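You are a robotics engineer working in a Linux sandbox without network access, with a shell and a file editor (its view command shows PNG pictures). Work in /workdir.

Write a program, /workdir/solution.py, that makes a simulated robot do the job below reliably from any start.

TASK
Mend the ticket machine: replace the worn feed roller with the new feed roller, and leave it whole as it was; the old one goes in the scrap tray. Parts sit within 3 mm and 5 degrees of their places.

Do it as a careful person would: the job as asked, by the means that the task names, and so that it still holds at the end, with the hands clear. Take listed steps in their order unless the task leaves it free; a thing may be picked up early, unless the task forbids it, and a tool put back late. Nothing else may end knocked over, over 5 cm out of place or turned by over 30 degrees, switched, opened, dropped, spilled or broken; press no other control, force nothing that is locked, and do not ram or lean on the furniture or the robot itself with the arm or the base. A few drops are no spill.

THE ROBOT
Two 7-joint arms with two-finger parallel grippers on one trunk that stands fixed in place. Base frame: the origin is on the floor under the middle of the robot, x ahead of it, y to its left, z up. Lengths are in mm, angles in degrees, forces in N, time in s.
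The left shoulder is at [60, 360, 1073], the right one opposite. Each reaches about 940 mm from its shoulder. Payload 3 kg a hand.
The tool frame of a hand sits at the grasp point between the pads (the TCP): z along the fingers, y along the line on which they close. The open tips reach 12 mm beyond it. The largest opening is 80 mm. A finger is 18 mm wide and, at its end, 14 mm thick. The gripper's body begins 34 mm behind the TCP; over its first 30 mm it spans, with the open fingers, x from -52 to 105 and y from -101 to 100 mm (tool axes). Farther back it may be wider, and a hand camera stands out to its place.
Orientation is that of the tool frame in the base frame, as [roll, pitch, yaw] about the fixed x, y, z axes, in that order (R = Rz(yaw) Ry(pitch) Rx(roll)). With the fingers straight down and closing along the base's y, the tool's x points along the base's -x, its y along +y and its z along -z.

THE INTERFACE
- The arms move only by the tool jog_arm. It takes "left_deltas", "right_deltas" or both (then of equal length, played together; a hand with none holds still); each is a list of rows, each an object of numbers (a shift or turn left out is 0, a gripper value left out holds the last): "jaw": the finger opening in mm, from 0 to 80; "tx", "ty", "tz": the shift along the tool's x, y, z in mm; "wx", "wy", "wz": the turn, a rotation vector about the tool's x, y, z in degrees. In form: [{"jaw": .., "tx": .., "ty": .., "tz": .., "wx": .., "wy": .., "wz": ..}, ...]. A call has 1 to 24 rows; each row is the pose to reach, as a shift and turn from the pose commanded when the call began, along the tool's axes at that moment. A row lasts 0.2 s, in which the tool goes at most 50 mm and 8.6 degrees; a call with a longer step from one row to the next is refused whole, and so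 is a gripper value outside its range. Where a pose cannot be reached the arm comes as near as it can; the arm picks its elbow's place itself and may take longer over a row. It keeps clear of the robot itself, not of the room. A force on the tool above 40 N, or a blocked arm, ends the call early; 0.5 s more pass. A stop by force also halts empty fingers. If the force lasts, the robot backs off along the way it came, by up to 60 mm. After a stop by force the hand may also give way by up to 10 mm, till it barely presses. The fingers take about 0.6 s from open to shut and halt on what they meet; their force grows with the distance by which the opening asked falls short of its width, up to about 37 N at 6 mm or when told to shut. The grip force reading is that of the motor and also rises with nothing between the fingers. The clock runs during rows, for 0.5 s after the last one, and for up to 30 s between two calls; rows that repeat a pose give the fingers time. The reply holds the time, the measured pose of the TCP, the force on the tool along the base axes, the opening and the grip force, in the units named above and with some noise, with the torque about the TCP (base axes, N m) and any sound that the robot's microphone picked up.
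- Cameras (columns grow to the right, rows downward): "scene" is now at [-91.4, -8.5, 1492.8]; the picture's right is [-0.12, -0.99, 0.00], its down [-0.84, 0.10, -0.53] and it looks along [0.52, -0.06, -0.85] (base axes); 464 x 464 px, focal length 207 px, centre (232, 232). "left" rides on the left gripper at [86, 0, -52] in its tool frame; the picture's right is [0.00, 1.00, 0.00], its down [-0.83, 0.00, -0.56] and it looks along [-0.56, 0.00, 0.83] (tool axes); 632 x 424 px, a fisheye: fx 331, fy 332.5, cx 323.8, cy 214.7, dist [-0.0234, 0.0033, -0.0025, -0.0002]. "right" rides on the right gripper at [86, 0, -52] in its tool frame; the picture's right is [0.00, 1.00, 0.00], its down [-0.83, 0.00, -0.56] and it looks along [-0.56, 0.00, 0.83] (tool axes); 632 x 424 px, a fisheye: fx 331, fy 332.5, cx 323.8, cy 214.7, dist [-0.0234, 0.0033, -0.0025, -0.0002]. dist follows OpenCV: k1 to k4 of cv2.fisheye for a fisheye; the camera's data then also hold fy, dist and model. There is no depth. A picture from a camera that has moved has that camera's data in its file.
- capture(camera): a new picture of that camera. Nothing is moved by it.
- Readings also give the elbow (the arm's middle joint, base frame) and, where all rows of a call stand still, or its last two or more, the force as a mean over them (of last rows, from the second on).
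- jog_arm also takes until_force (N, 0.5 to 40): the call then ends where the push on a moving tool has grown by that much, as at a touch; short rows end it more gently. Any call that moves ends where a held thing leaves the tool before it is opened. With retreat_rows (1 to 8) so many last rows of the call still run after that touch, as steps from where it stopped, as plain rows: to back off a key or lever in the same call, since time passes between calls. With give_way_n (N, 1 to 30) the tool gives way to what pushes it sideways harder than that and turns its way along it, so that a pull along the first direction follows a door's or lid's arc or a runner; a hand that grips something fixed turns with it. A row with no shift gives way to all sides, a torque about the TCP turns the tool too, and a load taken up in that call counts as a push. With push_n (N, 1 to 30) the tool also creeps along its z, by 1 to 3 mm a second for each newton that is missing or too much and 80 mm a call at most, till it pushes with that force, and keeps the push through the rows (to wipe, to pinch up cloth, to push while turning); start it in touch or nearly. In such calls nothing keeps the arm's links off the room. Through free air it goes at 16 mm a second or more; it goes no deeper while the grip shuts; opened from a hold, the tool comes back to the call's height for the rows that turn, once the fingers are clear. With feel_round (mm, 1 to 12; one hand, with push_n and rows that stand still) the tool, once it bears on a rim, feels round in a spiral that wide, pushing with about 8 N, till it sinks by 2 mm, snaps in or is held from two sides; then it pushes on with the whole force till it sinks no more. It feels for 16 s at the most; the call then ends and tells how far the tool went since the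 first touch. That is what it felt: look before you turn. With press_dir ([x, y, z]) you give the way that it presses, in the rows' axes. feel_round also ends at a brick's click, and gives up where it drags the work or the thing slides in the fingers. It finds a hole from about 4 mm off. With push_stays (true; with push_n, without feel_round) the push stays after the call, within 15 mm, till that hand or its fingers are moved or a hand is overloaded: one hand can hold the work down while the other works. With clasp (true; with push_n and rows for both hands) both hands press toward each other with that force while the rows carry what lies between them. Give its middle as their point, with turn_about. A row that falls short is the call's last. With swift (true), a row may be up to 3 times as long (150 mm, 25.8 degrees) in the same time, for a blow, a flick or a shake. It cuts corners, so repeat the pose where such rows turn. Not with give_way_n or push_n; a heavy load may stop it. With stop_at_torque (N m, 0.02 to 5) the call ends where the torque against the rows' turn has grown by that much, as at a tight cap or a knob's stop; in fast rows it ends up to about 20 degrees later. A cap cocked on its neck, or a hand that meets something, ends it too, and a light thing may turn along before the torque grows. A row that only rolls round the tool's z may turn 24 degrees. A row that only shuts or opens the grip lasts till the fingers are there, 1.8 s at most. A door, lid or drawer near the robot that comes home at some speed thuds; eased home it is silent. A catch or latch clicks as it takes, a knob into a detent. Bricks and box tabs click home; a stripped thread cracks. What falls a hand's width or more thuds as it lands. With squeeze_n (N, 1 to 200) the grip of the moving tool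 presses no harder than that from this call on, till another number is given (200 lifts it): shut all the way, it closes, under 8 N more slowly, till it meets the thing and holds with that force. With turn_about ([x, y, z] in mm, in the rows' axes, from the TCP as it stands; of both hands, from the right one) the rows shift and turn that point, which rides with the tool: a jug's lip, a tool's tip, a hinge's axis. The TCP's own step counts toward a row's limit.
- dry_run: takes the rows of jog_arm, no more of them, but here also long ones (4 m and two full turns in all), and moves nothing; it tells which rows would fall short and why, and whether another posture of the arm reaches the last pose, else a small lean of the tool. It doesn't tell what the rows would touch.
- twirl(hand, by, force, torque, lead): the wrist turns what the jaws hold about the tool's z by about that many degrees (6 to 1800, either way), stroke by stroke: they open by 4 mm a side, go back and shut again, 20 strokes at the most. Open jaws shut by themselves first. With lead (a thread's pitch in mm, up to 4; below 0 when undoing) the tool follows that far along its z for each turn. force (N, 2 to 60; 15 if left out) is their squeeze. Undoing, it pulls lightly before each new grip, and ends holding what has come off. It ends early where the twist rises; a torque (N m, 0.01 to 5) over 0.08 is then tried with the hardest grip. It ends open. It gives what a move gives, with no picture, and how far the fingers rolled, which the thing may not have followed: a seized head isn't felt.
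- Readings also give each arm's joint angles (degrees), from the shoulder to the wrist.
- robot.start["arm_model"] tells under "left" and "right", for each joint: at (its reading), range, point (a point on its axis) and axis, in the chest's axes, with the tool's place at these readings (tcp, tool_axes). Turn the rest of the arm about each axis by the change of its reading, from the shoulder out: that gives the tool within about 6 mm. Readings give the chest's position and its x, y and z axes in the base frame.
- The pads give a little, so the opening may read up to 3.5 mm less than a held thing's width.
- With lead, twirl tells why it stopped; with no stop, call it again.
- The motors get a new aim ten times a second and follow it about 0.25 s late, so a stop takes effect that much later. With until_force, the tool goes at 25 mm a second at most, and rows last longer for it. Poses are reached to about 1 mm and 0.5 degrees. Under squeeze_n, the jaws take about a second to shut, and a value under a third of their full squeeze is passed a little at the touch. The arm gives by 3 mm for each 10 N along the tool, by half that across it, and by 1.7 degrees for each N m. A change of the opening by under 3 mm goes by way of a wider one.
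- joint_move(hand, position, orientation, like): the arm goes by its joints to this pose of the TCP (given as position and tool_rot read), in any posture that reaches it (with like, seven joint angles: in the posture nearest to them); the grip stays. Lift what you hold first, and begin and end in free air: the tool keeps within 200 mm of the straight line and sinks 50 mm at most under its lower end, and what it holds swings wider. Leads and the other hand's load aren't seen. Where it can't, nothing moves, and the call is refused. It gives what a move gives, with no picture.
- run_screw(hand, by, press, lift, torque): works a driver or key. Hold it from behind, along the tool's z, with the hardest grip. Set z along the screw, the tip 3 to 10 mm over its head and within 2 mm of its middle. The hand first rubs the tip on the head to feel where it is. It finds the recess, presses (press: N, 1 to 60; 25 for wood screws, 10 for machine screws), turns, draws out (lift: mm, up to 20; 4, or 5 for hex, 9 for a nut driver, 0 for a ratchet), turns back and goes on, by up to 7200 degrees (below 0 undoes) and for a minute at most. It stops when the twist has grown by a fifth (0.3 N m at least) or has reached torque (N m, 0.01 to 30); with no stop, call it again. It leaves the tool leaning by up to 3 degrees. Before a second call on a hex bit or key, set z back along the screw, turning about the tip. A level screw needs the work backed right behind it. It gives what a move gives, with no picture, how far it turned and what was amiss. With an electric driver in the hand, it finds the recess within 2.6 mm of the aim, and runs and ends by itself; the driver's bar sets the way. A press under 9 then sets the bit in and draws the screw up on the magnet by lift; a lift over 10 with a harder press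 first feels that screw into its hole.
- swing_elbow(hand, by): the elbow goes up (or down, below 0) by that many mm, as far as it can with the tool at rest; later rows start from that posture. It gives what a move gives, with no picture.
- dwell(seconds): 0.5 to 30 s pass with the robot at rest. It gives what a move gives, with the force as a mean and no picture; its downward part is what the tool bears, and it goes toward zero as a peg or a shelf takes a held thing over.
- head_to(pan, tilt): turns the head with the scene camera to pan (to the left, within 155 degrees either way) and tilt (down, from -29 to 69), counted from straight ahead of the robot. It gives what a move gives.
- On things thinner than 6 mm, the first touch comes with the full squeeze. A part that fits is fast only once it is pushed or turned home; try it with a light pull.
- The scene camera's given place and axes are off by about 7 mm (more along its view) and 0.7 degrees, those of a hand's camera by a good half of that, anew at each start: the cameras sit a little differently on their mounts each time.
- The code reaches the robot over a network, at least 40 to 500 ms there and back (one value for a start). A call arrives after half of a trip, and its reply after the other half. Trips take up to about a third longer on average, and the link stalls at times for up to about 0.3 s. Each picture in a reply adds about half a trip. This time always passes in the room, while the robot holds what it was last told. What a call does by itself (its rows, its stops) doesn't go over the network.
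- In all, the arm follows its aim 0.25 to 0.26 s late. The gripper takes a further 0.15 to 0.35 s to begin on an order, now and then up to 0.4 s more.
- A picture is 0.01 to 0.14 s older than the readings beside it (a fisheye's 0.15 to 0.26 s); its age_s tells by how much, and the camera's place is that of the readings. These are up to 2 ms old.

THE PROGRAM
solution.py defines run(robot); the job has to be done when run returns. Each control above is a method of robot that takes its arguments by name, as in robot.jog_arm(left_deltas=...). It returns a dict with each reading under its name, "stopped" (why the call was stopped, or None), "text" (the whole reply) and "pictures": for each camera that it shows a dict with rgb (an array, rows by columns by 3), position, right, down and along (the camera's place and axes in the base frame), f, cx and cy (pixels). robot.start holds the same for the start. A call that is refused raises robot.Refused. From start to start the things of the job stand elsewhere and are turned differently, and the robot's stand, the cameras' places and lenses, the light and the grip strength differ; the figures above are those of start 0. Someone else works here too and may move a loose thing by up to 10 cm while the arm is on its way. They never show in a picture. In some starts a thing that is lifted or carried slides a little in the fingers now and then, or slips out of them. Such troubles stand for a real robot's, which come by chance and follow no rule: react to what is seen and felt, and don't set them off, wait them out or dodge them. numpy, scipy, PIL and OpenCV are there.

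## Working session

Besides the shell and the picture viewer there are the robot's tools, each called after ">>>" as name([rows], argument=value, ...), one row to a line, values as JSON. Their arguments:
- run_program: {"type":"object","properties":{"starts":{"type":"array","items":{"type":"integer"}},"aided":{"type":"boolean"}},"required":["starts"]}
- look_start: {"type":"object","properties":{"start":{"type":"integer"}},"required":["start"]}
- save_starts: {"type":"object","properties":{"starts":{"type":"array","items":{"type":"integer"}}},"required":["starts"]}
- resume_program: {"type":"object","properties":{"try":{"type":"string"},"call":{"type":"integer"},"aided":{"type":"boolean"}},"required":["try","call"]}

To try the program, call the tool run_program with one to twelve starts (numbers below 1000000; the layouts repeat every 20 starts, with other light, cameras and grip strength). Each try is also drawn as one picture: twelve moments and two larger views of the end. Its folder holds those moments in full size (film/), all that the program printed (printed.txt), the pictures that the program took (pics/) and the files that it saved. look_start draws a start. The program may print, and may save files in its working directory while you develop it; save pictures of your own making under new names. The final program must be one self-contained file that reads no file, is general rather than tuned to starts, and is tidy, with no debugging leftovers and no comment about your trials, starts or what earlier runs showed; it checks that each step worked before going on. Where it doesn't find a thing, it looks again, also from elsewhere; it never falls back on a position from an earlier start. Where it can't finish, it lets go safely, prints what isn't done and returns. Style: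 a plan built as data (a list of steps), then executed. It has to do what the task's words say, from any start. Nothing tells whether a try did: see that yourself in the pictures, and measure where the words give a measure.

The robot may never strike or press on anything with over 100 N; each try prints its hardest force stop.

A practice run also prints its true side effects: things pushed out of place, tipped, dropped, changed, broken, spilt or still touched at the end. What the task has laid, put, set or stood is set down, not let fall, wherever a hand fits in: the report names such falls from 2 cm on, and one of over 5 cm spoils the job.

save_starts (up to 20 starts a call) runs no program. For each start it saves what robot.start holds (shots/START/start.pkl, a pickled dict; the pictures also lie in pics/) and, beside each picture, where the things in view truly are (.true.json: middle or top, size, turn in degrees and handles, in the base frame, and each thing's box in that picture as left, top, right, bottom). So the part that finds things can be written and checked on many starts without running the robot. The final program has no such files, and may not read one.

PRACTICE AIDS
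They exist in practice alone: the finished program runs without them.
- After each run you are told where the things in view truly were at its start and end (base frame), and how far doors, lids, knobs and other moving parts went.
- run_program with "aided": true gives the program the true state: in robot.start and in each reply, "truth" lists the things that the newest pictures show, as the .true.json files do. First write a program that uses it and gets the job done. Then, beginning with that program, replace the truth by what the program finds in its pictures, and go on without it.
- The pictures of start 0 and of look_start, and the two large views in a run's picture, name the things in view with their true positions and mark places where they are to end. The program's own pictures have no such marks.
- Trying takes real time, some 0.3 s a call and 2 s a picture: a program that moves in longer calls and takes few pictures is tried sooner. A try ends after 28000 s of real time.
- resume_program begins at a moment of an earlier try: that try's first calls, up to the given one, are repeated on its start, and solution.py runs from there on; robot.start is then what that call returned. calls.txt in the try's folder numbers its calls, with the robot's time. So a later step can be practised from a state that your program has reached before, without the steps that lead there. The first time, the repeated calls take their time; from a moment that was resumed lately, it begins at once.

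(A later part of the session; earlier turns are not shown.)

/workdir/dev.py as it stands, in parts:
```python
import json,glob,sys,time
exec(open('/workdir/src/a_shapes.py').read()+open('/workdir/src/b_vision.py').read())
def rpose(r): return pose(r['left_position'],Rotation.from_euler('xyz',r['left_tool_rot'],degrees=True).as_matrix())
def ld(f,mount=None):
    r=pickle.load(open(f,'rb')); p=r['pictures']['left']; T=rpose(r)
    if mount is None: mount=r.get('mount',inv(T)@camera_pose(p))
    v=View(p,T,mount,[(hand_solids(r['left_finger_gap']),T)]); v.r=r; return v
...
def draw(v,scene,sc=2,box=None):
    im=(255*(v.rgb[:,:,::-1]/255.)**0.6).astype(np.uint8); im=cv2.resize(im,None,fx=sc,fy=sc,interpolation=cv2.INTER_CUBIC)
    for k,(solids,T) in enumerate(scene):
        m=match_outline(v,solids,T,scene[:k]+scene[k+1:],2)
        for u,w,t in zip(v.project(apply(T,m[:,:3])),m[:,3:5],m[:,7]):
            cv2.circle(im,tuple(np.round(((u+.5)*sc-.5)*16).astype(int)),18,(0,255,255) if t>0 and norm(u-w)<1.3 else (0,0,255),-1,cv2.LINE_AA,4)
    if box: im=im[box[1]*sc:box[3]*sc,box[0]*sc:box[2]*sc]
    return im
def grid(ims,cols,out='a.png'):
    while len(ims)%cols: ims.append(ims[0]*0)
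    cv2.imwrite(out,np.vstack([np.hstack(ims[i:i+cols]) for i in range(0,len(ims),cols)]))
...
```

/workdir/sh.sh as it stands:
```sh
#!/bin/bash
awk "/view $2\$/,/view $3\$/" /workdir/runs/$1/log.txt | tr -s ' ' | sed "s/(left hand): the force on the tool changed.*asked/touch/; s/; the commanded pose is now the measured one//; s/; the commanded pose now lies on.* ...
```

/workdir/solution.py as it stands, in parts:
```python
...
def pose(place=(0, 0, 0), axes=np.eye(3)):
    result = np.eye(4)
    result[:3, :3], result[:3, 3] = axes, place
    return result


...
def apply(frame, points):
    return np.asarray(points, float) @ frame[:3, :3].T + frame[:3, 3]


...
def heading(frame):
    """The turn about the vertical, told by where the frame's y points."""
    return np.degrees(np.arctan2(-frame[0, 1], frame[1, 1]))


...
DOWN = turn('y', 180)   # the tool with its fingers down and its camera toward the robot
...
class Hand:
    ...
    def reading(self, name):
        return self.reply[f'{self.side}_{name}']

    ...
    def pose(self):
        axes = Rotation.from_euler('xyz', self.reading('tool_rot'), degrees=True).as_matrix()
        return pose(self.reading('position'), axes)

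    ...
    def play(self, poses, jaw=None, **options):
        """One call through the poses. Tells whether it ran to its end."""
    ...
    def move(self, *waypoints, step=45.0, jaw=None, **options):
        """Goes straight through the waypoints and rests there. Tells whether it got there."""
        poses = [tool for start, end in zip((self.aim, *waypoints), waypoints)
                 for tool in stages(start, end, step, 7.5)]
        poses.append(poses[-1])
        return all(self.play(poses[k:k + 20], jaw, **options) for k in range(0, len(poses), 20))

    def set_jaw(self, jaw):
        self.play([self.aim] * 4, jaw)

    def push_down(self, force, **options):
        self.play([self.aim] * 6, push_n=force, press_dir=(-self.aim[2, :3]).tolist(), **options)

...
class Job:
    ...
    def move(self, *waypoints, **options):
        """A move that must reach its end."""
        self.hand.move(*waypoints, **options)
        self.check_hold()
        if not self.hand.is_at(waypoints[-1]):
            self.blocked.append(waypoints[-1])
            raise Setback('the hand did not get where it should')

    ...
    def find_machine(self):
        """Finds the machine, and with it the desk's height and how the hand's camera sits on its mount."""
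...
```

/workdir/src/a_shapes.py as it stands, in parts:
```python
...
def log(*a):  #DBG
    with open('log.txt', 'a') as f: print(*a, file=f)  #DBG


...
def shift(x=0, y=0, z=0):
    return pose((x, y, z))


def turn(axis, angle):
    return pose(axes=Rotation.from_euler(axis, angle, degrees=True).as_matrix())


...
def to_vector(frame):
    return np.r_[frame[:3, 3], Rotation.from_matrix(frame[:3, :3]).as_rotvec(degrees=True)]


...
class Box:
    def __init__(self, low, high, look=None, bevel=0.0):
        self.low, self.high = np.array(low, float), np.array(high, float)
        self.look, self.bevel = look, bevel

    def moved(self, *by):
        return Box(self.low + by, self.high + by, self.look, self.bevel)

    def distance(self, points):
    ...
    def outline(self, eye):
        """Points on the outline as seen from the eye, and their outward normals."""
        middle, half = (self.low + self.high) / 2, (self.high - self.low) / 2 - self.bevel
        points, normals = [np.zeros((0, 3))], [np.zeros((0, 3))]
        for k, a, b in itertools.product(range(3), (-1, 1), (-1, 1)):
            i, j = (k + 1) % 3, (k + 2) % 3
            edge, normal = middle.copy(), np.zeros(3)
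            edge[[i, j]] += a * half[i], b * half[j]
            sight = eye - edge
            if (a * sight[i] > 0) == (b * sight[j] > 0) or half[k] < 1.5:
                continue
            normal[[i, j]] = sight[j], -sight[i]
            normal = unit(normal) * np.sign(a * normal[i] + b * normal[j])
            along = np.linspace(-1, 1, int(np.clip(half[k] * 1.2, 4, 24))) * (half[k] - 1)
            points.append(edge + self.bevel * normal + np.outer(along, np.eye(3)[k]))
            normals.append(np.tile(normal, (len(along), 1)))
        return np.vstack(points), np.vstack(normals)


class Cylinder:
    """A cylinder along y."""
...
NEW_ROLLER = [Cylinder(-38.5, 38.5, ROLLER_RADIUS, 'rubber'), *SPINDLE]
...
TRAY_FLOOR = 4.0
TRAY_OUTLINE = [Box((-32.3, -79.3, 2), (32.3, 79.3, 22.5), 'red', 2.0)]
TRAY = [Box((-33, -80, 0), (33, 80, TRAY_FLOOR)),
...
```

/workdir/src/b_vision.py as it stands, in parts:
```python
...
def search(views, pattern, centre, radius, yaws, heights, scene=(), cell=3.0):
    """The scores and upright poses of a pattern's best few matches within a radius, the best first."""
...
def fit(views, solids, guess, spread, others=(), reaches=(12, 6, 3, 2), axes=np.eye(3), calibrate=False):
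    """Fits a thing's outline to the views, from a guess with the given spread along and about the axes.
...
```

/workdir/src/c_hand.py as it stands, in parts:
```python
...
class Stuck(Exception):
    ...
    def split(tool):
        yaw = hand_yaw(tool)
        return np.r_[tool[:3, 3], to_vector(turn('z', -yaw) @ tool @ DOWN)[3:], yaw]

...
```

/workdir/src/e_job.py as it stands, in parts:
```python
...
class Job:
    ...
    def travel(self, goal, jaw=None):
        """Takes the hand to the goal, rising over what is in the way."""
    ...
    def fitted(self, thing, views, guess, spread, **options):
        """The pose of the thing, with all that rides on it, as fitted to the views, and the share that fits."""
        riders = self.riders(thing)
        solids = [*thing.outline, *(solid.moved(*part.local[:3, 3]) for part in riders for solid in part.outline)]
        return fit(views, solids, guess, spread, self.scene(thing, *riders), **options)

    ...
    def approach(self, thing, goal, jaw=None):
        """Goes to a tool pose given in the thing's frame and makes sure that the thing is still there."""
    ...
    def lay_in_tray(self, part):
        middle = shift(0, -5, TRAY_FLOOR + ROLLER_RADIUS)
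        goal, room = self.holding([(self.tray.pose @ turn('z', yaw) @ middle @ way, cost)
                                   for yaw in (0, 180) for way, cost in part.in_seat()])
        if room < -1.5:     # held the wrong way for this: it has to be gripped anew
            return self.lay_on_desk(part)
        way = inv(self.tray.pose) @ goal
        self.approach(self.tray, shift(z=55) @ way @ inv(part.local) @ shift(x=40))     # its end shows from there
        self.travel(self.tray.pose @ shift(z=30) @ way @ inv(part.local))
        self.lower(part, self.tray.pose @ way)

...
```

View /workdir/a.png

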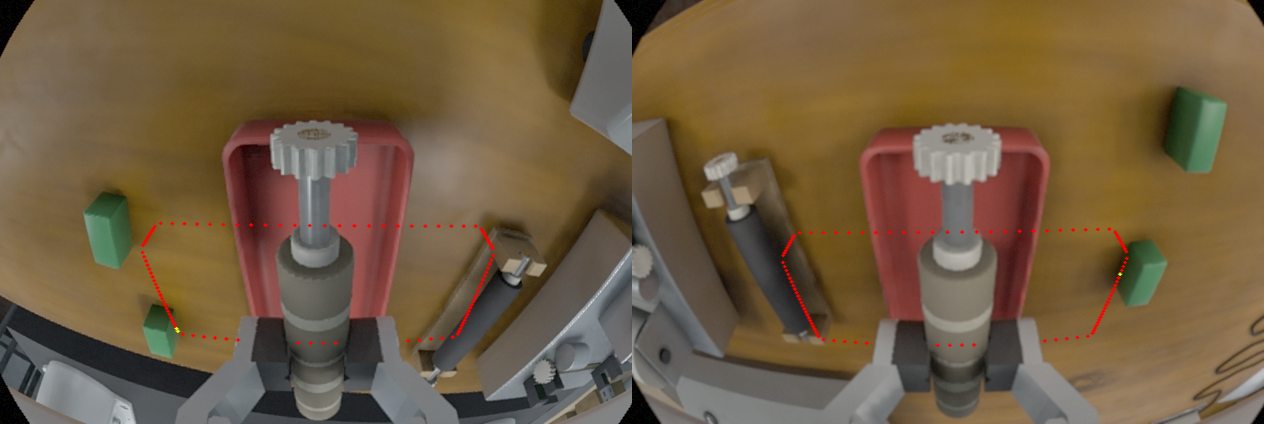

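```bash
cd /workdir && cat > t17.py <<'E'
from dev import *
ims=[]
for d,i,T in (('018_start26',15,shift(475,47,780)@turn('z',-77.6)),('018_start25',15,shift(586,95,780)@turn('z',86)),('018_start26',18,shift(475,47,780)@turn('z',-77.6)),('018_start26',19,shift(475,47,780)@turn('z',-77.6))):
    v=ld(f'runs/{d}/v{i:02d}.pkl'); ims.append(draw(v,[(TRAY_OUTLINE,T)],sc=2,box=(170,60,470,340)))
grid(ims,2)
E
python t17.py
```

```text
(no output)
```

View /workdir/a.png

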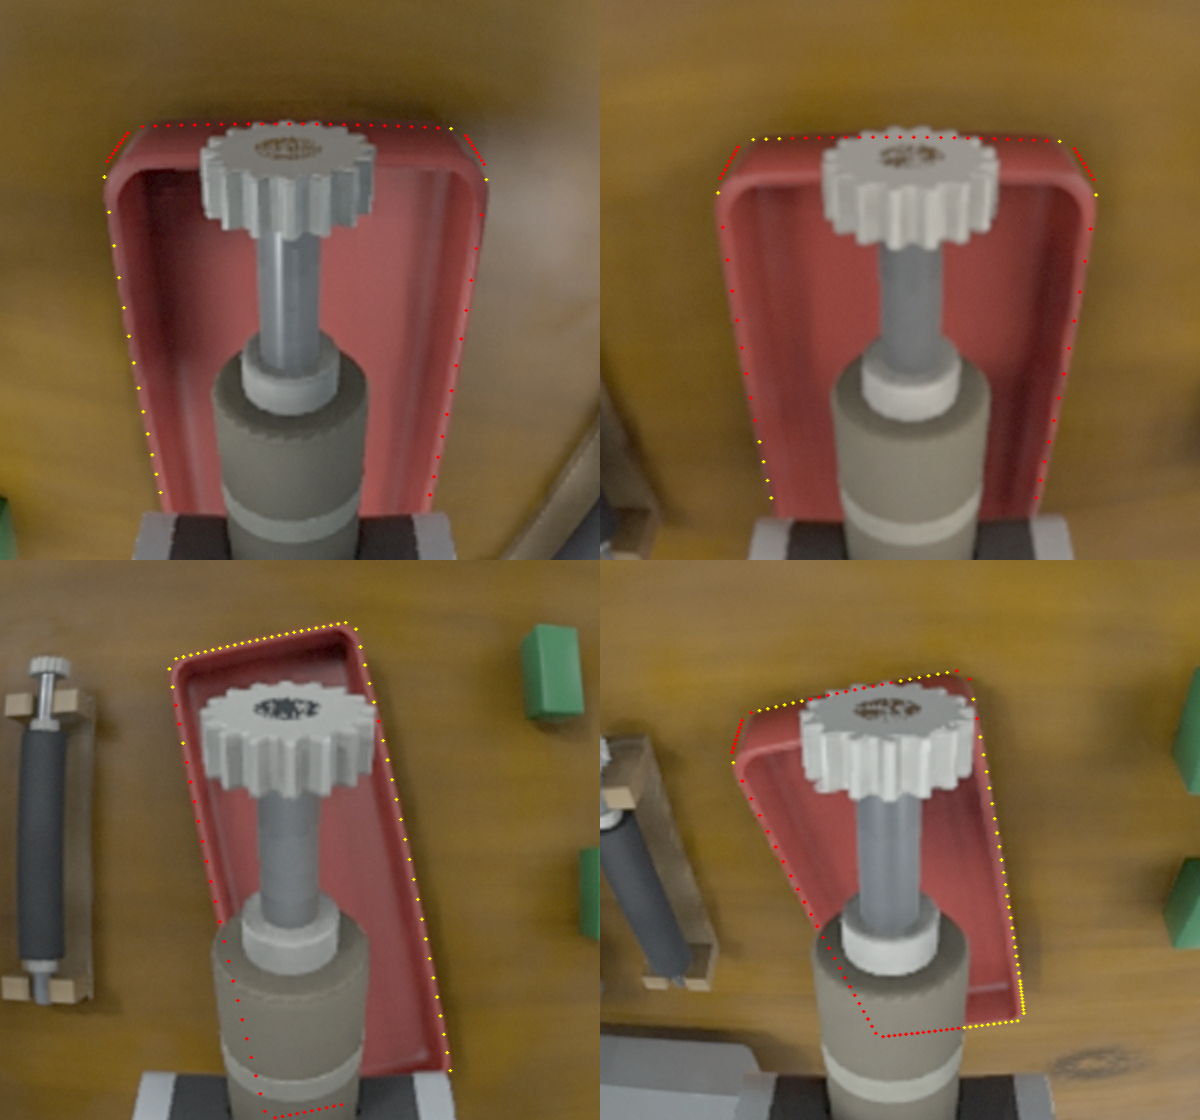

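```bash
cd /workdir && python - <<'E'
def sub(f,a,b):
    s=open(f).read(); assert s.count(a)==1,(f,a,s.count(a)); open(f,'w').write(s.replace(a,b))
a='src/a_shapes.py'
sub(a,'''    def __init__(self, low, high, look=None, bevel=0.0):
        self.low, self.high = np.array(low, float), np.array(high, float)
        self.look, self.bevel = look, bevel

    def moved(self, *by):
        return Box(self.low + by, self.high + by, self.look, self.bevel)
''','''    """A box whose edges along the given axes are sharp enough to be fitted."""

    def __init__(self, low, high, look=None, bevel=0.0, sharp=(0, 1, 2)):
        self.low, self.high = np.array(low, float), np.array(high, float)
        self.look, self.bevel, self.sharp = look, bevel, sharp

    def moved(self, *by):
        return Box(self.low + by, self.high + by, self.look, self.bevel, self.sharp)
''')
sub(a,"itertools.product(range(3), (-1, 1), (-1, 1))","itertools.product(self.sharp, (-1, 1), (-1, 1))")
sub(a,"'red', 2.0)]","'red', 2.0, sharp=(0, 1))]")
E
cat > t17.py <<'E'
from dev import *
import re
cases=[]
for d in sorted(glob.glob('runs/014_*')+glob.glob('runs/018_*')+glob.glob('runs/013_*')):
    view=0
    for l in open(d+'/log.txt'):
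        if l.startswith('   view'): view=int(l.split()[1])
        m=re.search(r'measure (\S+) .* scrap tray \[(.*?)\] yaw (\S+)',l)
        if m and 12<view<17:
            p=np.array(m.group(2).split(),float); cases.append((d,view,shift(p[0],p[1],p[2]-11)@turn('z',float(m.group(3))),m.group(1)))
held=lambda v:[(NEW_ROLLER,v.carrier@shift(z=5)@turn('z',-90))]
for lo,hi,bv in (((-32.3,-79.3,2),22.5,2),((-32.3,-79.3,3),22.5,2),((-32.3,-79.3,4),22.5,2),((-32,-79,3),22.5,2),((-32.6,-79.6,3),22.5,2),((-32.3,-79.3,3),22,2)):
    O=[Box(lo,(-lo[0],-lo[1],hi),'red',bv,sharp=(0,1))]; out=[]
    for d,i,T,old in cases:
        v=ld(f'{d}/v{i:02d}.pkl'); f,s=fit([v],O,T,(5,5,0,0,0,3),held(v)); out.append(s)
    print(lo,hi,np.array(out))
print([c[3] for c in cases])
E
python t17.py
```

```text
(-32.3, -79.3, 2) 22.5 [0.72 0.71 0.69 0.7  0.71 0.71 0.68 0.63 0.62 0.4  0.58]
(-32.3, -79.3, 3) 22.5 [0.72 0.71 0.69 0.7  0.71 0.69 0.68 0.63 0.55 0.4  0.54]
(-32.3, -79.3, 4) 22.5 [0.72 0.71 0.68 0.7  0.71 0.69 0.68 0.62 0.58 0.4  0.53]
(-32, -79, 3) 22.5 [0.74 0.71 0.72 0.67 0.73 0.69 0.68 0.6  0.62 0.46 0.55]
(-32.6, -79.6, 3) 22.5 [0.71 0.72 0.68 0.69 0.71 0.78 0.76 0.68 0.77 0.68 0.62]
(-32.3, -79.3, 3) 22 [0.72 0.69 0.72 0.69 0.71 0.71 0.68 0.62 0.63 0.4  0.54]
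['0.64', '0.61', '0.58', '0.63', '0.65', '0.55', '0.51', '0.47', '0.41', '0.56', '0.53']
```

```bash
cd /workdir && sed -i "s/v.carrier@shift(z=5)@turn('z',-90)/v.carrier@shift(z=5)@turn('y',180)@turn('z',90)/" t17.py && sed -i "s/for lo,hi,bv in .*/for lo,hi,bv in (((-32.3,-79.3,2),22.5,2),((-32.6,-79.6,2),22.5,2),((-32.8,-79.8,2),22.5,2),((-33,-80,2),22.5,2),((-33,-80,3),22,2),((-32.8,-79.8,3),22,1.5)):/" t17.py && cat >> t17.py <<'E'
ims=[]
for k in (0,5,9,10):
    d,i,T,old=cases[k]; v=ld(f'{d}/v{i:02d}.pkl'); O=[Box((-32.6,-79.6,2),(32.6,79.6,22.5),'red',2,sharp=(0,1))]
    f,s=fit([v],O,T,(5,5,0,0,0,3),held(v)); ims.append(draw(v,[(O,f),([Cylinder(c.start,c.end,c.radius) for c in NEW_ROLLER],held(v)[0][1])],sc=1))
grid(ims,2)
E
python t17.py
```

```text
(-32.3, -79.3, 2) 22.5 [0.72 0.71 0.69 0.7  0.71 0.71 0.68 0.63 0.62 0.4  0.58]
(-32.6, -79.6, 2) 22.5 [0.71 0.72 0.68 0.69 0.71 0.73 0.76 0.78 0.86 0.66 0.62]
(-32.8, -79.8, 2) 22.5 [0.97 0.97 0.93 0.95 0.97 0.93 0.93 0.9  0.88 0.7  0.86]
(-33, -80, 2) 22.5 [0.97 0.97 0.93 0.97 0.97 0.93 0.93 0.9  0.88 0.69 0.89]
(-33, -80, 3) 22 [0.97 0.97 0.93 0.93 0.97 0.93 0.92 0.9  0.88 0.68 0.84]
(-32.8, -79.8, 3) 22 [0.93 0.97 0.93 0.9  0.97 0.92 0.92 0.9  0.88 0.65 0.83]
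['0.64', '0.61', '0.58', '0.63', '0.65', '0.55', '0.51', '0.47', '0.41', '0.56', '0.53']
```

View /workdir/a.png

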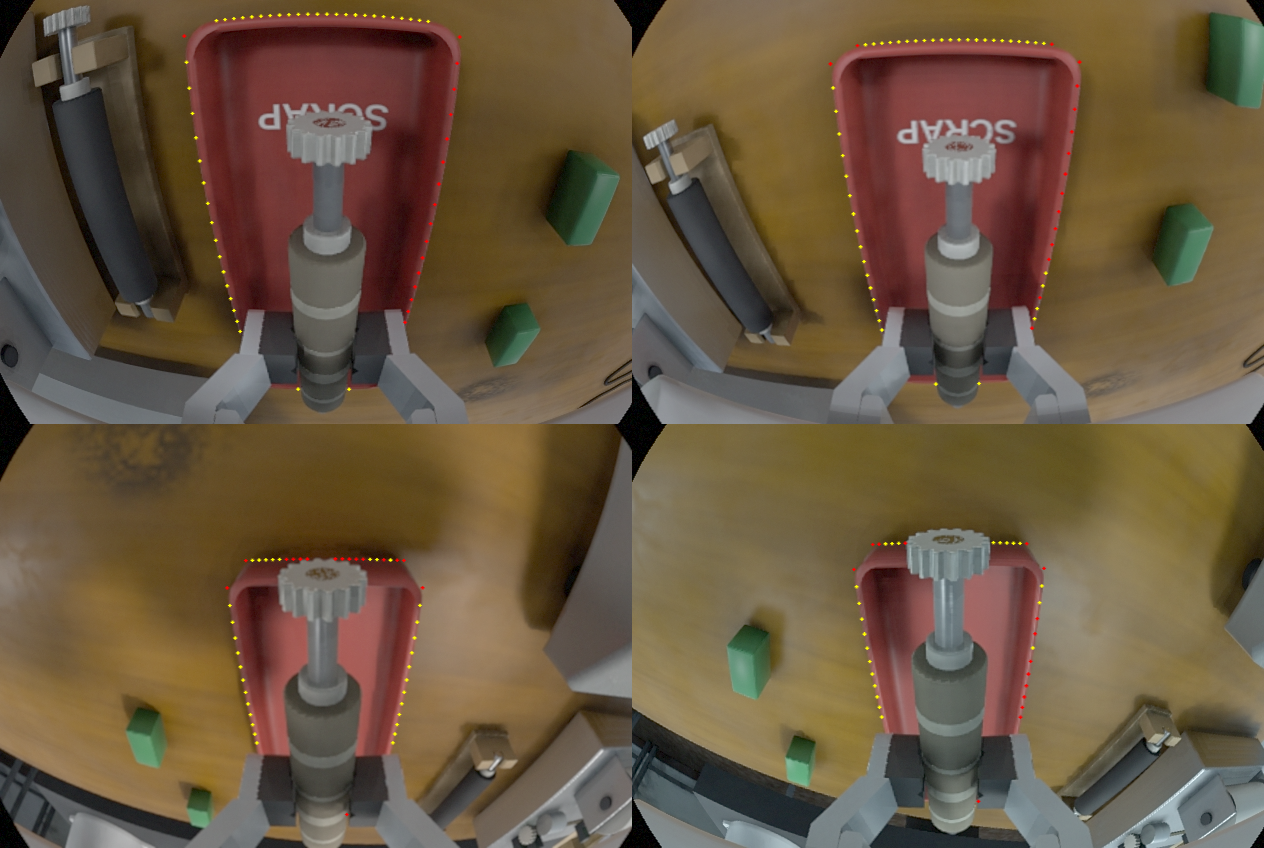

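```bash
cd /workdir && python - <<'E'
def sub(f,a,b):
    s=open(f).read(); assert s.count(a)==1,(f,a,s.count(a)); open(f,'w').write(s.replace(a,b))
sub('src/a_shapes.py',"Box((-32.3, -79.3, 2), (32.3, 79.3, 22.5)","Box((-32.9, -79.9, 2), (32.9, 79.9, 22.5)")
sub('src/e_job.py','''        self.approach(self.tray, shift(z=55) @ way @ inv(part.local) @ shift(x=40))     # its end shows from there
        self.travel(self.tray.pose @ shift(z=30) @ way @ inv(part.local))
''','''        self.approach(self.tray, shift(z=35) @ way @ inv(part.local))
''')
E
cat > t17.py <<'E'
from dev import *
import re
for d in sorted(glob.glob('runs/014_*')+glob.glob('runs/018_*')+glob.glob('runs/013_*')):
    view=0; out=[]
    for l in open(d+'/log.txt'):
        if l.startswith('   view'): view=int(l.split()[1])
        m=re.search(r'(measure|spot) (\S+) .*scrap tray \[(.*?)\] yaw (\S+)',l)
        if m and not 12<view<21:
            p=np.array(m.group(3).split(),float); T=shift(p[0],p[1],p[2]-11)@turn('z',float(m.group(4)))
            mount=ld(f'{d}/v08.pkl').mount
            vs=[ld(f'{d}/v{i:02d}.pkl',mount) for i in ((0,1) if view<6 else (view-2,view-1,view))]
            f,s=fit(vs,TRAY_OUTLINE,T,(5,5,0,0,0,3)); out.append((m.group(2),round(s,2),to_vector(inv(T)@f)[:2].round(1).tolist()))
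    print(d,out)
E
python t17.py
```

```text
runs/013_start12 [('0.88', np.float64(0.96), [-0.1, -0.0])]
runs/013_start13 [('0.8', np.float64(0.97), [0.2, -0.1]), ('0.91', np.float64(0.96), [-0.1, -0.0])]
runs/013_start8 [('0.86', np.float64(0.98), [0.1, 0.4])]
runs/013_start9 [('0.82', np.float64(0.95), [0.1, 0.0])]
runs/014_start20 [('0.88', np.float64(0.98), [0.2, -0.1]), ('0.76', np.float64(0.96), [0.1, 0.3])]
runs/014_start21 [('0.89', np.float64(0.96), [0.1, -0.1]), ('0.83', np.float64(0.94), [-0.1, 0.1])]
runs/014_start22 [('0.86', np.float64(0.96), [-0.1, 0.0]), ('0.82', np.float64(0.94), [0.2, -0.2])]
runs/014_start23 [('0.89', np.float64(0.96), [-0.2, 0.1]), ('0.75', np.float64(0.86), [0.5, 0.3])]
runs/018_start25 [('0.84', np.float64(0.96), [-0.1, 0.0]), ('0.87', np.float64(0.94), [-0.3, 0.0])]
runs/018_start26 [('0.81', np.float64(0.97), [0.1, 0.4]), ('0.89', np.float64(0.94), [0.1, 0.0])]
runs/018_start27 [('0.85', np.float64(0.96), [0.2, 0.5]), ('0.79', np.float64(0.93), [-0.3, 0.2])]
runs/018_start28 [('0.84', np.float64(0.85), [-0.1, -0.6]), ('0.98', np.float64(0.99), [0.1, 0.3]), ('0.89', np.float64(0.94), [0.0, -0.1])]
```

```bash
cd /workdir && sed -n 153,168p runs/018_start27/log.txt | tr -s ' ' | sed "s/'press_dir': \[[^]]*\]//; s/; the commanded pose is now the measured one//; s/(left hand): the force on the tool changed.*got/touch/" | cut -c1-330; cat runs/01[0-48]_*/log.txt | grep "^   jog" | grep -oE "(snap|pop|click|thud|clack|tick|crack|rattle|scrape)[a-z ]*$" | sort | uniq -c; grep -h "pop$" runs/01[0-48]_*/log.txt | tr -s ' ' | cut -c1-60 | head -20
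```

```text
 after feel [-1.62 2.13 0.86]
 jog 4 48.8 {} t 193.5 at [ 431.3 -223.6 851.8] -93.9 err [ 0. 0. 0. -0. -0. 0.] F [-0.5, -0.1, -0.2] gap 48.4 
 jog 5 None {} t 195.1 at [ 431.3 -219.2 890.1] -93.9 err [-0.31 0.1 1.45 -0. 0. 0. ] F [0.8, 0.7, -0.8] gap 48.4 
 ! press 
 jog 2 0 {} t 196.7 at [ 430.1 -223.2 877.2] -93.9 err [ 1.01 -0.43 0.27 -0.4 0.1 0. ] F [-0.1, 0.1, 0.8] gap 0.0 
 jog 9 None {'until_force': 3} t 198.9 at [ 431.1 -224.1 869.6] -93.9 err [-0.35 0.68 -3.98 -0.4 0.1 0. ] F [1.5, 0.8, 1.3] gap 0.0 stopped in row 8 touch snap
 jog 6 None {'push_n': 9, } t 200.7 at [ 431.2 -224.2 869.3] -93.9 err [-0.06 0.1 0.31 0.5 -0.1 -0. ] F [-2.2, 6.0, 9.5] gap 0.0 
 jog 4 None {} t 202.2 at [ 431. -224.2 888.6] -93.8 err [ 0.56 -0.24 4.66 -0.01 -0.1 -0.1 ] F [0.5, -0.2, -0.6] gap 0.0 pop
 ! pressed pop
 view 25
 measure 0.88 change [-0.25 0.14 0. 0. 0. -0.12] ticket machine [ 469.7 -179.1 824.7] yaw -3.7 lean 0 
 seat 1.0 [-0.12 0.01 -0.01 -0.54 -0.01 0.95] far side clip [ 431.6 -226.2 846.7] yaw -3.7 lean 0
put the gear side clip back
 roomiest 7.4 2.6 (0, -90, (np.float64(6.628730083828735), np.float64(48.8), np.float64(32.8)))
 jog 14 48.8 {} t 207.0 at [403.9 131.3 834. ] -89.8 err [-0.37 1.02 1.62 0.09 -0. 0.05] F [0.2, -0.4, -0.1] gap 49.1 
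 view 26
     63 pop
     52 snap
 jog 7 None {} t 37.5 at [513.6 0.5 876.5] -95.4 err [-0.13 
 jog 8 None {} t 62.0 at [506.5 -96.6 875.8] -95.5 err [ 0.8
 jog 4 0 {} t 39.3 at [425. -61.6 851.5] -87.0 err [ 0.31 0.
 jog 4 0 {} t 68.8 at [ 428.8 -160.8 851.8] -86.4 err [ 0.43
 jog 8 None {} t 38.8 at [339.3 -17.3 875.4] -86.6 err [ 0.8
 jog 4 0 {} t 62.6 at [ 346.2 -116.9 851.7] -85.8 err [ 0.18
 jog 7 None {} t 42.0 at [ 431. -100.3 876.8] -92.4 err [ 0.
 jog 4 0 {} t 67.0 at [ 426.9 -199.5 852.4] -91.8 err [ 0.11
 jog 8 None {} t 36.8 at [514.9 -66.1 876.4] -98.5 err [-0.1
 jog 4 0 {} t 59.1 at [ 500.1 -163.3 852. ] -98.5 err [ 0.33
 jog 4 0 {} t 35.4 at [ 441.6 -114.7 852.1] -92.8 err [ 0.24
 jog 7 None {} t 60.6 at [ 436.9 -214.1 877.1] -91.6 err [-0
 jog 4 0 {} t 40.6 at [ 436.9 -126.4 853.1] -93.3 err [ 0.42
 jog 4 0 {} t 66.5 at [ 431.6 -226.7 852.2] -92.8 err [-0.18
 jog 8 None {} t 40.0 at [504.8 -16.1 875.9] -86.5 err [ 1.0
 jog 8 None {} t 65.6 at [ 510. -115.6 876. ] -86.6 err [-0.
 jog 8 None {} t 38.4 at [495.2 89.3 876.4] -92.5 err [ 0.14
 jog 4 0 {} t 63.5 at [492.1 -9.9 851.1] -92.8 err [ 0.06 0.
 jog 4 0 {} t 35.2 at [430.7 44.7 851.7] -97.6 err [-0.3 0.1
 jog 7 None {} t 63.9 at [416.7 -52.5 875. ] -97.4 err [ 0.2
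```

```bash
cd /workdir && for d in runs/01[0-48]_*; do echo -n "${d:5}: "; grep -E "^   jog|! press " $d/log.txt | grep -oE "(snap|pop|thud)[a-z, ]*$|! press " | tr '\n' ' '; echo; done; grep -nE "^ *(9[5-9]|10[0-6])\b" runs/018_start27/calls.txt | cut -c1-150; head -3 runs/018_start27/calls.txt | cut -c1-200
```

```text
010_start1: pop pop snap snap 
010_start2: pop pop snap snap 
010_start3: pop pop 
010_start4: pop pop snap snap 
010_start5: pop pop snap snap 
010_start6: pop pop snap snap 
010_start7: pop pop snap 
010_start8: pop pop snap 
011_start10: pop pop snap snap 
011_start11: pop pop snap 
011_start12: pop pop snap 
011_start13: pop pop 
011_start14: pop pop snap snap 
011_start15: pop pop snap snap 
011_start16: pop pop snap snap 
011_start17: pop pop snap snap 
011_start18: pop pop snap snap 
011_start19: pop pop snap snap 
011_start9: pop pop 
012_start3: 
013_start12: pop pop snap snap 
013_start13: pop pop snap snap 
013_start8: pop pop snap snap 
013_start9: pop pop snap snap 
014_start20: pop pop snap ! press  snap 
014_start21: pop pop snap ! press  snap 
014_start22: pop pop snap snap 
014_start23: pop pop snap snap 
018_start25: pop pop snap ! press  snap 
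018_start26: pop pop snap snap 
018_start27: pop pop ! press  snap pop snap 
018_start28: pop pop snap snap 
95:95 200.7 s jog_arm
96:96 202.2 s jog_arm
97:97 202.3 s capture
98:98 207.0 s jog_arm
99:99 207.1 s capture
100:100 208.9 s jog_arm
101:101 210.7 s jog_arm
102:102 212.6 s jog_arm
103:103 214.6 s jog_arm
104:104 214.8 s capture
105:105 219.8 s jog_arm
106:106 219.9 s capture
1 1.6 s jog_arm
2 4.3 s jog_arm
3 4.4 s capture
```

```bash
cd /workdir && cat src/[a-d]_*.py > solution.py && cat >> solution.py <<'E'

def run(robot):
    st = dict(robot.start)
    if 'left' not in st.get('pictures', {}):
        st['pictures'] = robot.capture(camera='left')['pictures']; robot.start.update(st)
    h = Hand(robot, 'left')
    base = pose((431.6, -226.2, 868.7), h.aim[:3, :3])
    def rep(tag): print(tag, h.pose[:3, 3], h.reading('force'), repr(h.reply.get('heard')), (h.reply['stopped'] or '')[:60])
    for force in (3, 5, 8):
        h.move(shift(z=8) @ base, jaw=0); rep('above')
        h.move(shift(z=-4) @ base, step=1.5, until_force=force); rep(f'touch {force}')
        h.play([h.aim] * 3); rep('rest')
        h.move(shift(z=10) @ h.aim, step=4); rep('up')
    for opts in ({}, {'give_way_n': 2}):
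        h.move(shift(z=8) @ base, jaw=0); rep('above')
        h.move(shift(z=-4) @ base, step=1.5, until_force=3); rep('touch')
        h.push_down(9, **opts); rep(f'push {opts}')
        h.move(shift(z=24) @ h.aim, step=8); rep('up')
E
```

```text
(no output)
```

>>> resume_program(try="018_start27", call=97)

```text
start 27: the program ran to its end; ended at 239 s after 20 calls; force stops 0; side effects: kiosk clip1 on the floor; picture: runs/019_start27/film.png
truly, at the start (base frame, mm): ticket machine middle [470.0, -179.0, 824.0], turned -93.0 degrees; new feed roller middle [462.0, -46.0, 799.0], turned -90.0 degrees; bearing clip middle [437.0, -128.0, 846.0], turned -93.0 degrees; bearing clip middle [432.0, -226.0, 846.0], turned -93.0 degrees; worn feed roller middle [434.0, -172.0, 831.0], turned -3.0 degrees; kiosk scrap top [528.0, 59.0, 784.0], turned -79.0 degrees; rubber stamp middle [710.0, -410.0, 909.0], turned -80.0 degrees; scrap tray middle [528.0, 59.0, 791.0], turned -79.0 degrees; ink pad middle [730.0, -550.0, 878.0], turned -90.0 degrees; parcel scale middle [745.0, -140.0, 970.0], turned -90.0 degrees; parcel scale tare button middle [626.0, -200.0, 844.0], slid to -0.0 (shut 0.0, open 2.0); marker pen middle [650.0, -720.0, 879.0], turned -20.0 degrees
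truly, at the end (base frame, mm): ticket machine middle [470.0, -180.0, 824.0], turned -93.0 degrees; new feed roller middle [436.0, -173.0, 831.0], turned 177.0 degrees; bearing clip middle [404.0, 132.0, 790.0], turned -90.0 degrees; bearing clip middle [237.0, -431.0, 10.0], turned 159.0 degrees; worn feed roller middle [525.0, 59.0, 793.0], turned -80.0 degrees; kiosk scrap top [528.0, 59.0, 784.0], turned -79.0 degrees; parcel scale tare button middle [626.0, -200.0, 844.0], slid to -0.0 (shut 0.0, open 2.0); scrap tray middle [528.0, 59.0, 791.0], turned -79.0 degrees; rubber stamp middle [710.0, -410.0, 909.0], turned -80.0 degrees; parcel scale middle [745.0, -140.0, 970.0], turned -90.0 degrees; ink pad middle [730.0, -550.0, 878.0], turned -90.0 degrees; marker pen middle [650.0, -720.0, 879.0], turned -20.0 degrees
truly, parts that move: parcel scale tare button slides from 0 (shut) to 2 (open) mm: -0 at the start, -0 to -0 on the way, -0 at the end
above [ 431.4 -226.5  877.5] [0.2, 0.2, 0.4] None 
touch 3 [ 431.4 -225.8  865. ] [0.3, 0.1, -0.9] None 
rest [ 431.4 -225.8  865.1] [0.1, 0.4, -0.3] None 
up [ 431.4 -225.5  874.2] [0.6, 0.0, 0.0] None 
above [ 430.8 -226.5  876.5] [0.0, -1.2, 0.2] None 
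touch 5 [ 432.2 -226.5  865. ] [-0.5, 0.4, -0.2] None 
rest [ 432.2 -226.5  865.1] [1.1, -0.2, 0.5] None 
up [ 432.3 -226.3  875.2] [-0.4, -0.8, 0.5] None 
above [ 431.1 -225.9  876.4] [0.0, -0.3, 0.3] None 
touch 8 [ 431.8 -226.7  864.1] [0.5, -0.9, 0.1] None 
rest [ 431.9 -226.7  864.2] [0.9, 0.4, 0.0] None 
up [ 432.1 -226.4  874.5] [0.2, 0.1, 0.0] None 
above [ 432.  -226.2  876.6] [1.3, 0.2, -1.3] None 
touch [ 430.9 -226.1  864.4] [-0.2, 0.2, 0.4] None 
push {} [ 430.6 -226.5  854.6] [-3.2, 4.0, 9.8] None 
up [ 431.6 -227.2  874.5] [-0.8, -0.1, 0.0] None 
above [ 431.8 -226.1  875.4] [0.3, 0.6, 0.2] None 
touch [ 432.1 -225.6  862.8] [0.7, -0.1, -0.8] None 
push {'give_way_n': 2} [ 432.4 -225.8  854.9] [0.8, -0.2, 8.8] None 
up [ 431.8 -224.2  873.3] [1.0, 0.7, -0.1] None
```

View /workdir/runs/019_start27/film.png

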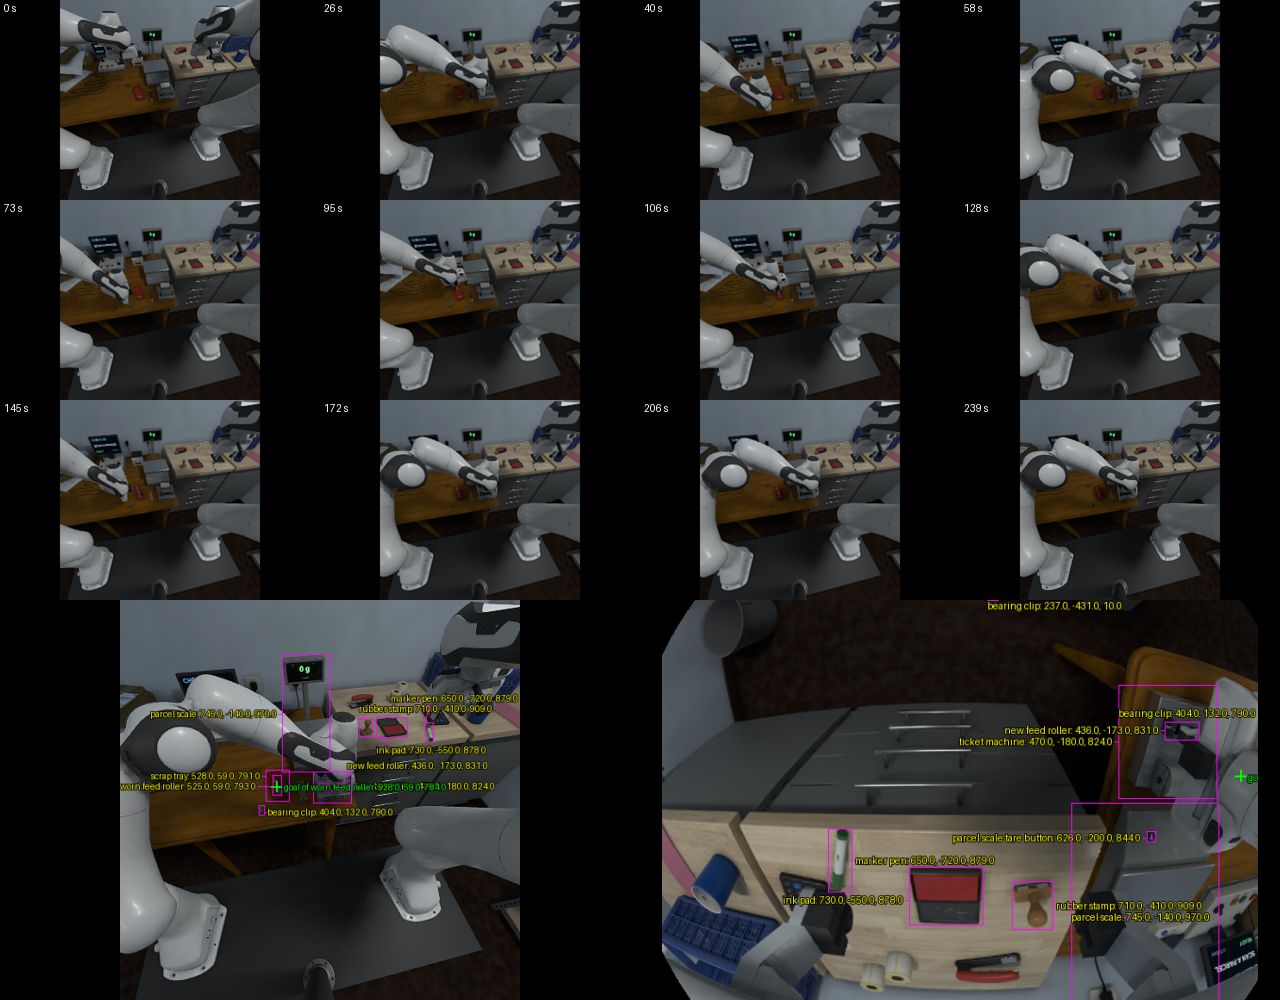

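```bash
cd /workdir && cat src/[a-e]_*.py > solution.py && cat >> solution.py <<'E'

def run(robot):
    job = Job(robot); job.find_machine(); h = job.hand
    clip = job.clips[0]
    base = pose(clip.place + (0, 0, 22), (turn('z', heading(job.machine.pose) - 90) @ DOWN)[:3, :3])
    def rep(tag): print(tag, apply(inv(job.machine.pose), h.pose[:3, 3]).round(1), h.reading('force'), repr(h.reply.get('heard')))
    job.travel(shift(z=30) @ base, 0)
    def press(force, **opts):
        h.move(shift(z=8) @ base, jaw=0); rep('above')
        h.move(shift(z=-4) @ base, step=1.5, until_force=3); rep('touch')
        if force: h.push_down(force, **opts); rep(f'push {force} {opts}')
    def up():
        h.move(shift(z=12) @ h.aim, step=4); rep('up')
    def grip():
        h.move(shift(z=30) @ base, jaw=49); h.move(shift(z=-16.5) @ base, step=6); h.set_jaw(0); rep('grip')
    press(9); h.move(shift(y=2) @ h.aim, step=0.5); rep('drag'); up()
    press(0); up()
    press(9, give_way_n=2); up()
    grip(); h.move(shift(z=2) @ h.aim, step=0.5); rep('pull 2'); h.move(shift(z=-2) @ h.aim, step=0.5); rep('back'); h.set_jaw(49); rep('open'); h.move(shift(z=30) @ base, step=10); rep('away')
    press(0); up()
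    press(9, give_way_n=2); up()
    grip(); h.move(shift(z=4) @ h.aim, step=0.5); rep('pull 4'); h.move(shift(z=-3.5) @ h.aim, step=0.5); rep('back'); h.push_down(8, give_way_n=2); rep('push'); h.set_jaw(49); rep('open'); h.move(shift(z=30) @ base, step=10); rep('away')
    press(9, give_way_n=2); up()
E
```

```text
(no output)
```

>>> run_program(starts=[7], aided=true)

```text
start 7: the program ran to its end; ended at 103 s after 50 calls; force stops 0; side effects: none; picture: runs/020_start7/film.png
truly, at the start (base frame, mm): ticket machine middle [470.0, -179.0, 824.0], turned -93.0 degrees; new feed roller middle [462.0, -46.0, 799.0], turned -90.0 degrees; bearing clip middle [437.0, -128.0, 846.0], turned -93.0 degrees; bearing clip middle [432.0, -226.0, 846.0], turned -93.0 degrees; worn feed roller middle [434.0, -172.0, 831.0], turned -3.0 degrees; kiosk scrap top [528.0, 59.0, 784.0], turned -79.0 degrees; rubber stamp middle [710.0, -410.0, 909.0], turned -80.0 degrees; ink pad middle [730.0, -550.0, 878.0], turned -90.0 degrees; parcel scale tare button middle [626.0, -200.0, 844.0], slid to -0.0 (shut 0.0, open 2.0); scrap tray middle [528.0, 59.0, 791.0], turned -79.0 degrees; parcel scale middle [745.0, -140.0, 970.0], turned -90.0 degrees; marker pen middle [650.0, -720.0, 879.0], turned -20.0 degrees
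truly, at the end (base frame, mm): ticket machine middle [469.0, -179.0, 824.0], turned -93.0 degrees; new feed roller middle [462.0, -46.0, 799.0], turned -90.0 degrees; bearing clip middle [437.0, -127.0, 846.0], turned -93.0 degrees; bearing clip middle [432.0, -226.0, 846.0], turned -93.0 degrees; worn feed roller middle [434.0, -171.0, 831.0], turned -3.0 degrees; kiosk scrap top [528.0, 59.0, 784.0], turned -79.0 degrees; parcel scale tare button middle [626.0, -200.0, 844.0], slid to -0.0 (shut 0.0, open 2.0); scrap tray middle [528.0, 59.0, 791.0], turned -79.0 degrees; parcel scale middle [745.0, -140.0, 970.0], turned -90.0 degrees; rubber stamp middle [710.0, -410.0, 909.0], turned -80.0 degrees; ink pad middle [730.0, -550.0, 878.0], turned -90.0 degrees; marker pen middle [650.0, -720.0, 879.0], turned -20.0 degrees
truly, parts that move: parcel scale tare button slides from 0 (shut) to 2 (open) mm: -0 at the start, -0 to -0 on the way, -0 at the end
above [ 0.5 48.7 42.7] [0.0, 0.2, -0.1] None
touch [-0.6 51.4 37.6] [0.7, 0.3, 0.0] None
push 9 {} [-0.6 51.2 37.6] [-2.3, 2.7, 7.6] None
drag [-0.7 51.3 37.6] [-1.9, -2.4, 6.7] None
up [-0.6 53.7 44.6] [0.4, -0.1, -0.5] None
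above [-0.3 50.  42.5] [0.3, 0.1, -0.5] None
touch [ 1.3 49.8 37.8] [-0.3, -0.2, -0.2] None
up [-0.3 49.6 50.6] [0.8, -0.7, 0.2] None
above [-0.8 48.9 44.7] [-0.2, 0.0, -0.4] None
touch [-0.  49.6 37.7] [0.2, 0.7, 1.1] None
push 9 {'give_way_n': 2} [-0.1 49.7 37.7] [-0.1, -0.8, 10.0] None
up [-1.3 50.5 45.5] [0.1, -0.8, -0.2] None
grip [-0.1 50.  19.7] [-0.1, 0.7, 2.5] None
pull 2 [-0.6 49.7 19.6] [2.4, 0.8, -0.2] 'pop'
back [-0.6 50.3 19.4] [2.9, -1.4, 0.4] None
open [-2.4 50.1 19.2] [-2.2, -0.2, 3.8] None
away [ 2.3 48.8 66.7] [-1.0, -0.3, -0.6] None
above [ 2.  51.  43.7] [0.1, 0.0, 0.2] None
touch [-1.9 48.7 37.6] [-0.4, -0.2, 0.0] 'snap'
up [-0.5 50.  49.7] [-0.9, 0.3, 0.5] None
above [ 1.3 50.6 45.7] [-0.1, -0.9, 0.3] None
touch [ 0.3 48.7 37.9] [0.1, -0.3, 0.7] None
push 9 {'give_way_n': 2} [ 0.4 48.6 37.8] [-0.3, 0.3, 9.5] None
up [-0.5 49.9 43.7] [0.4, 0.8, -0.3] None
grip [ 0.5 49.3 19.2] [-0.7, 0.3, -0.2] 'pop'
pull 4 [ 0.4 49.6 22.6] [-0.9, -2.2, -1.5] None
back [ 0.5 49.7 20.4] [-0.9, -2.6, 2.0] None
push [ 0.1 49.4 19.2] [-0.8, -2.0, 6.9] 'snap'
open [ 0.2 49.3 19.2] [-0.3, -0.3, 0.1] None
away [-0.7 51.2 61.7] [0.5, -0.4, 0.3] None
above [ 0.6 48.4 44.5] [-1.1, -0.6, -0.2] None
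touch [-0.5 49.7 37.8] [-0.8, -0.6, -0.4] None
push 9 {'give_way_n': 2} [-0.5 49.7 37.8] [-0.1, 1.2, 9.3] None
up [-0.6 49.8 44.4] [-0.6, -0.3, -0.4] None
```

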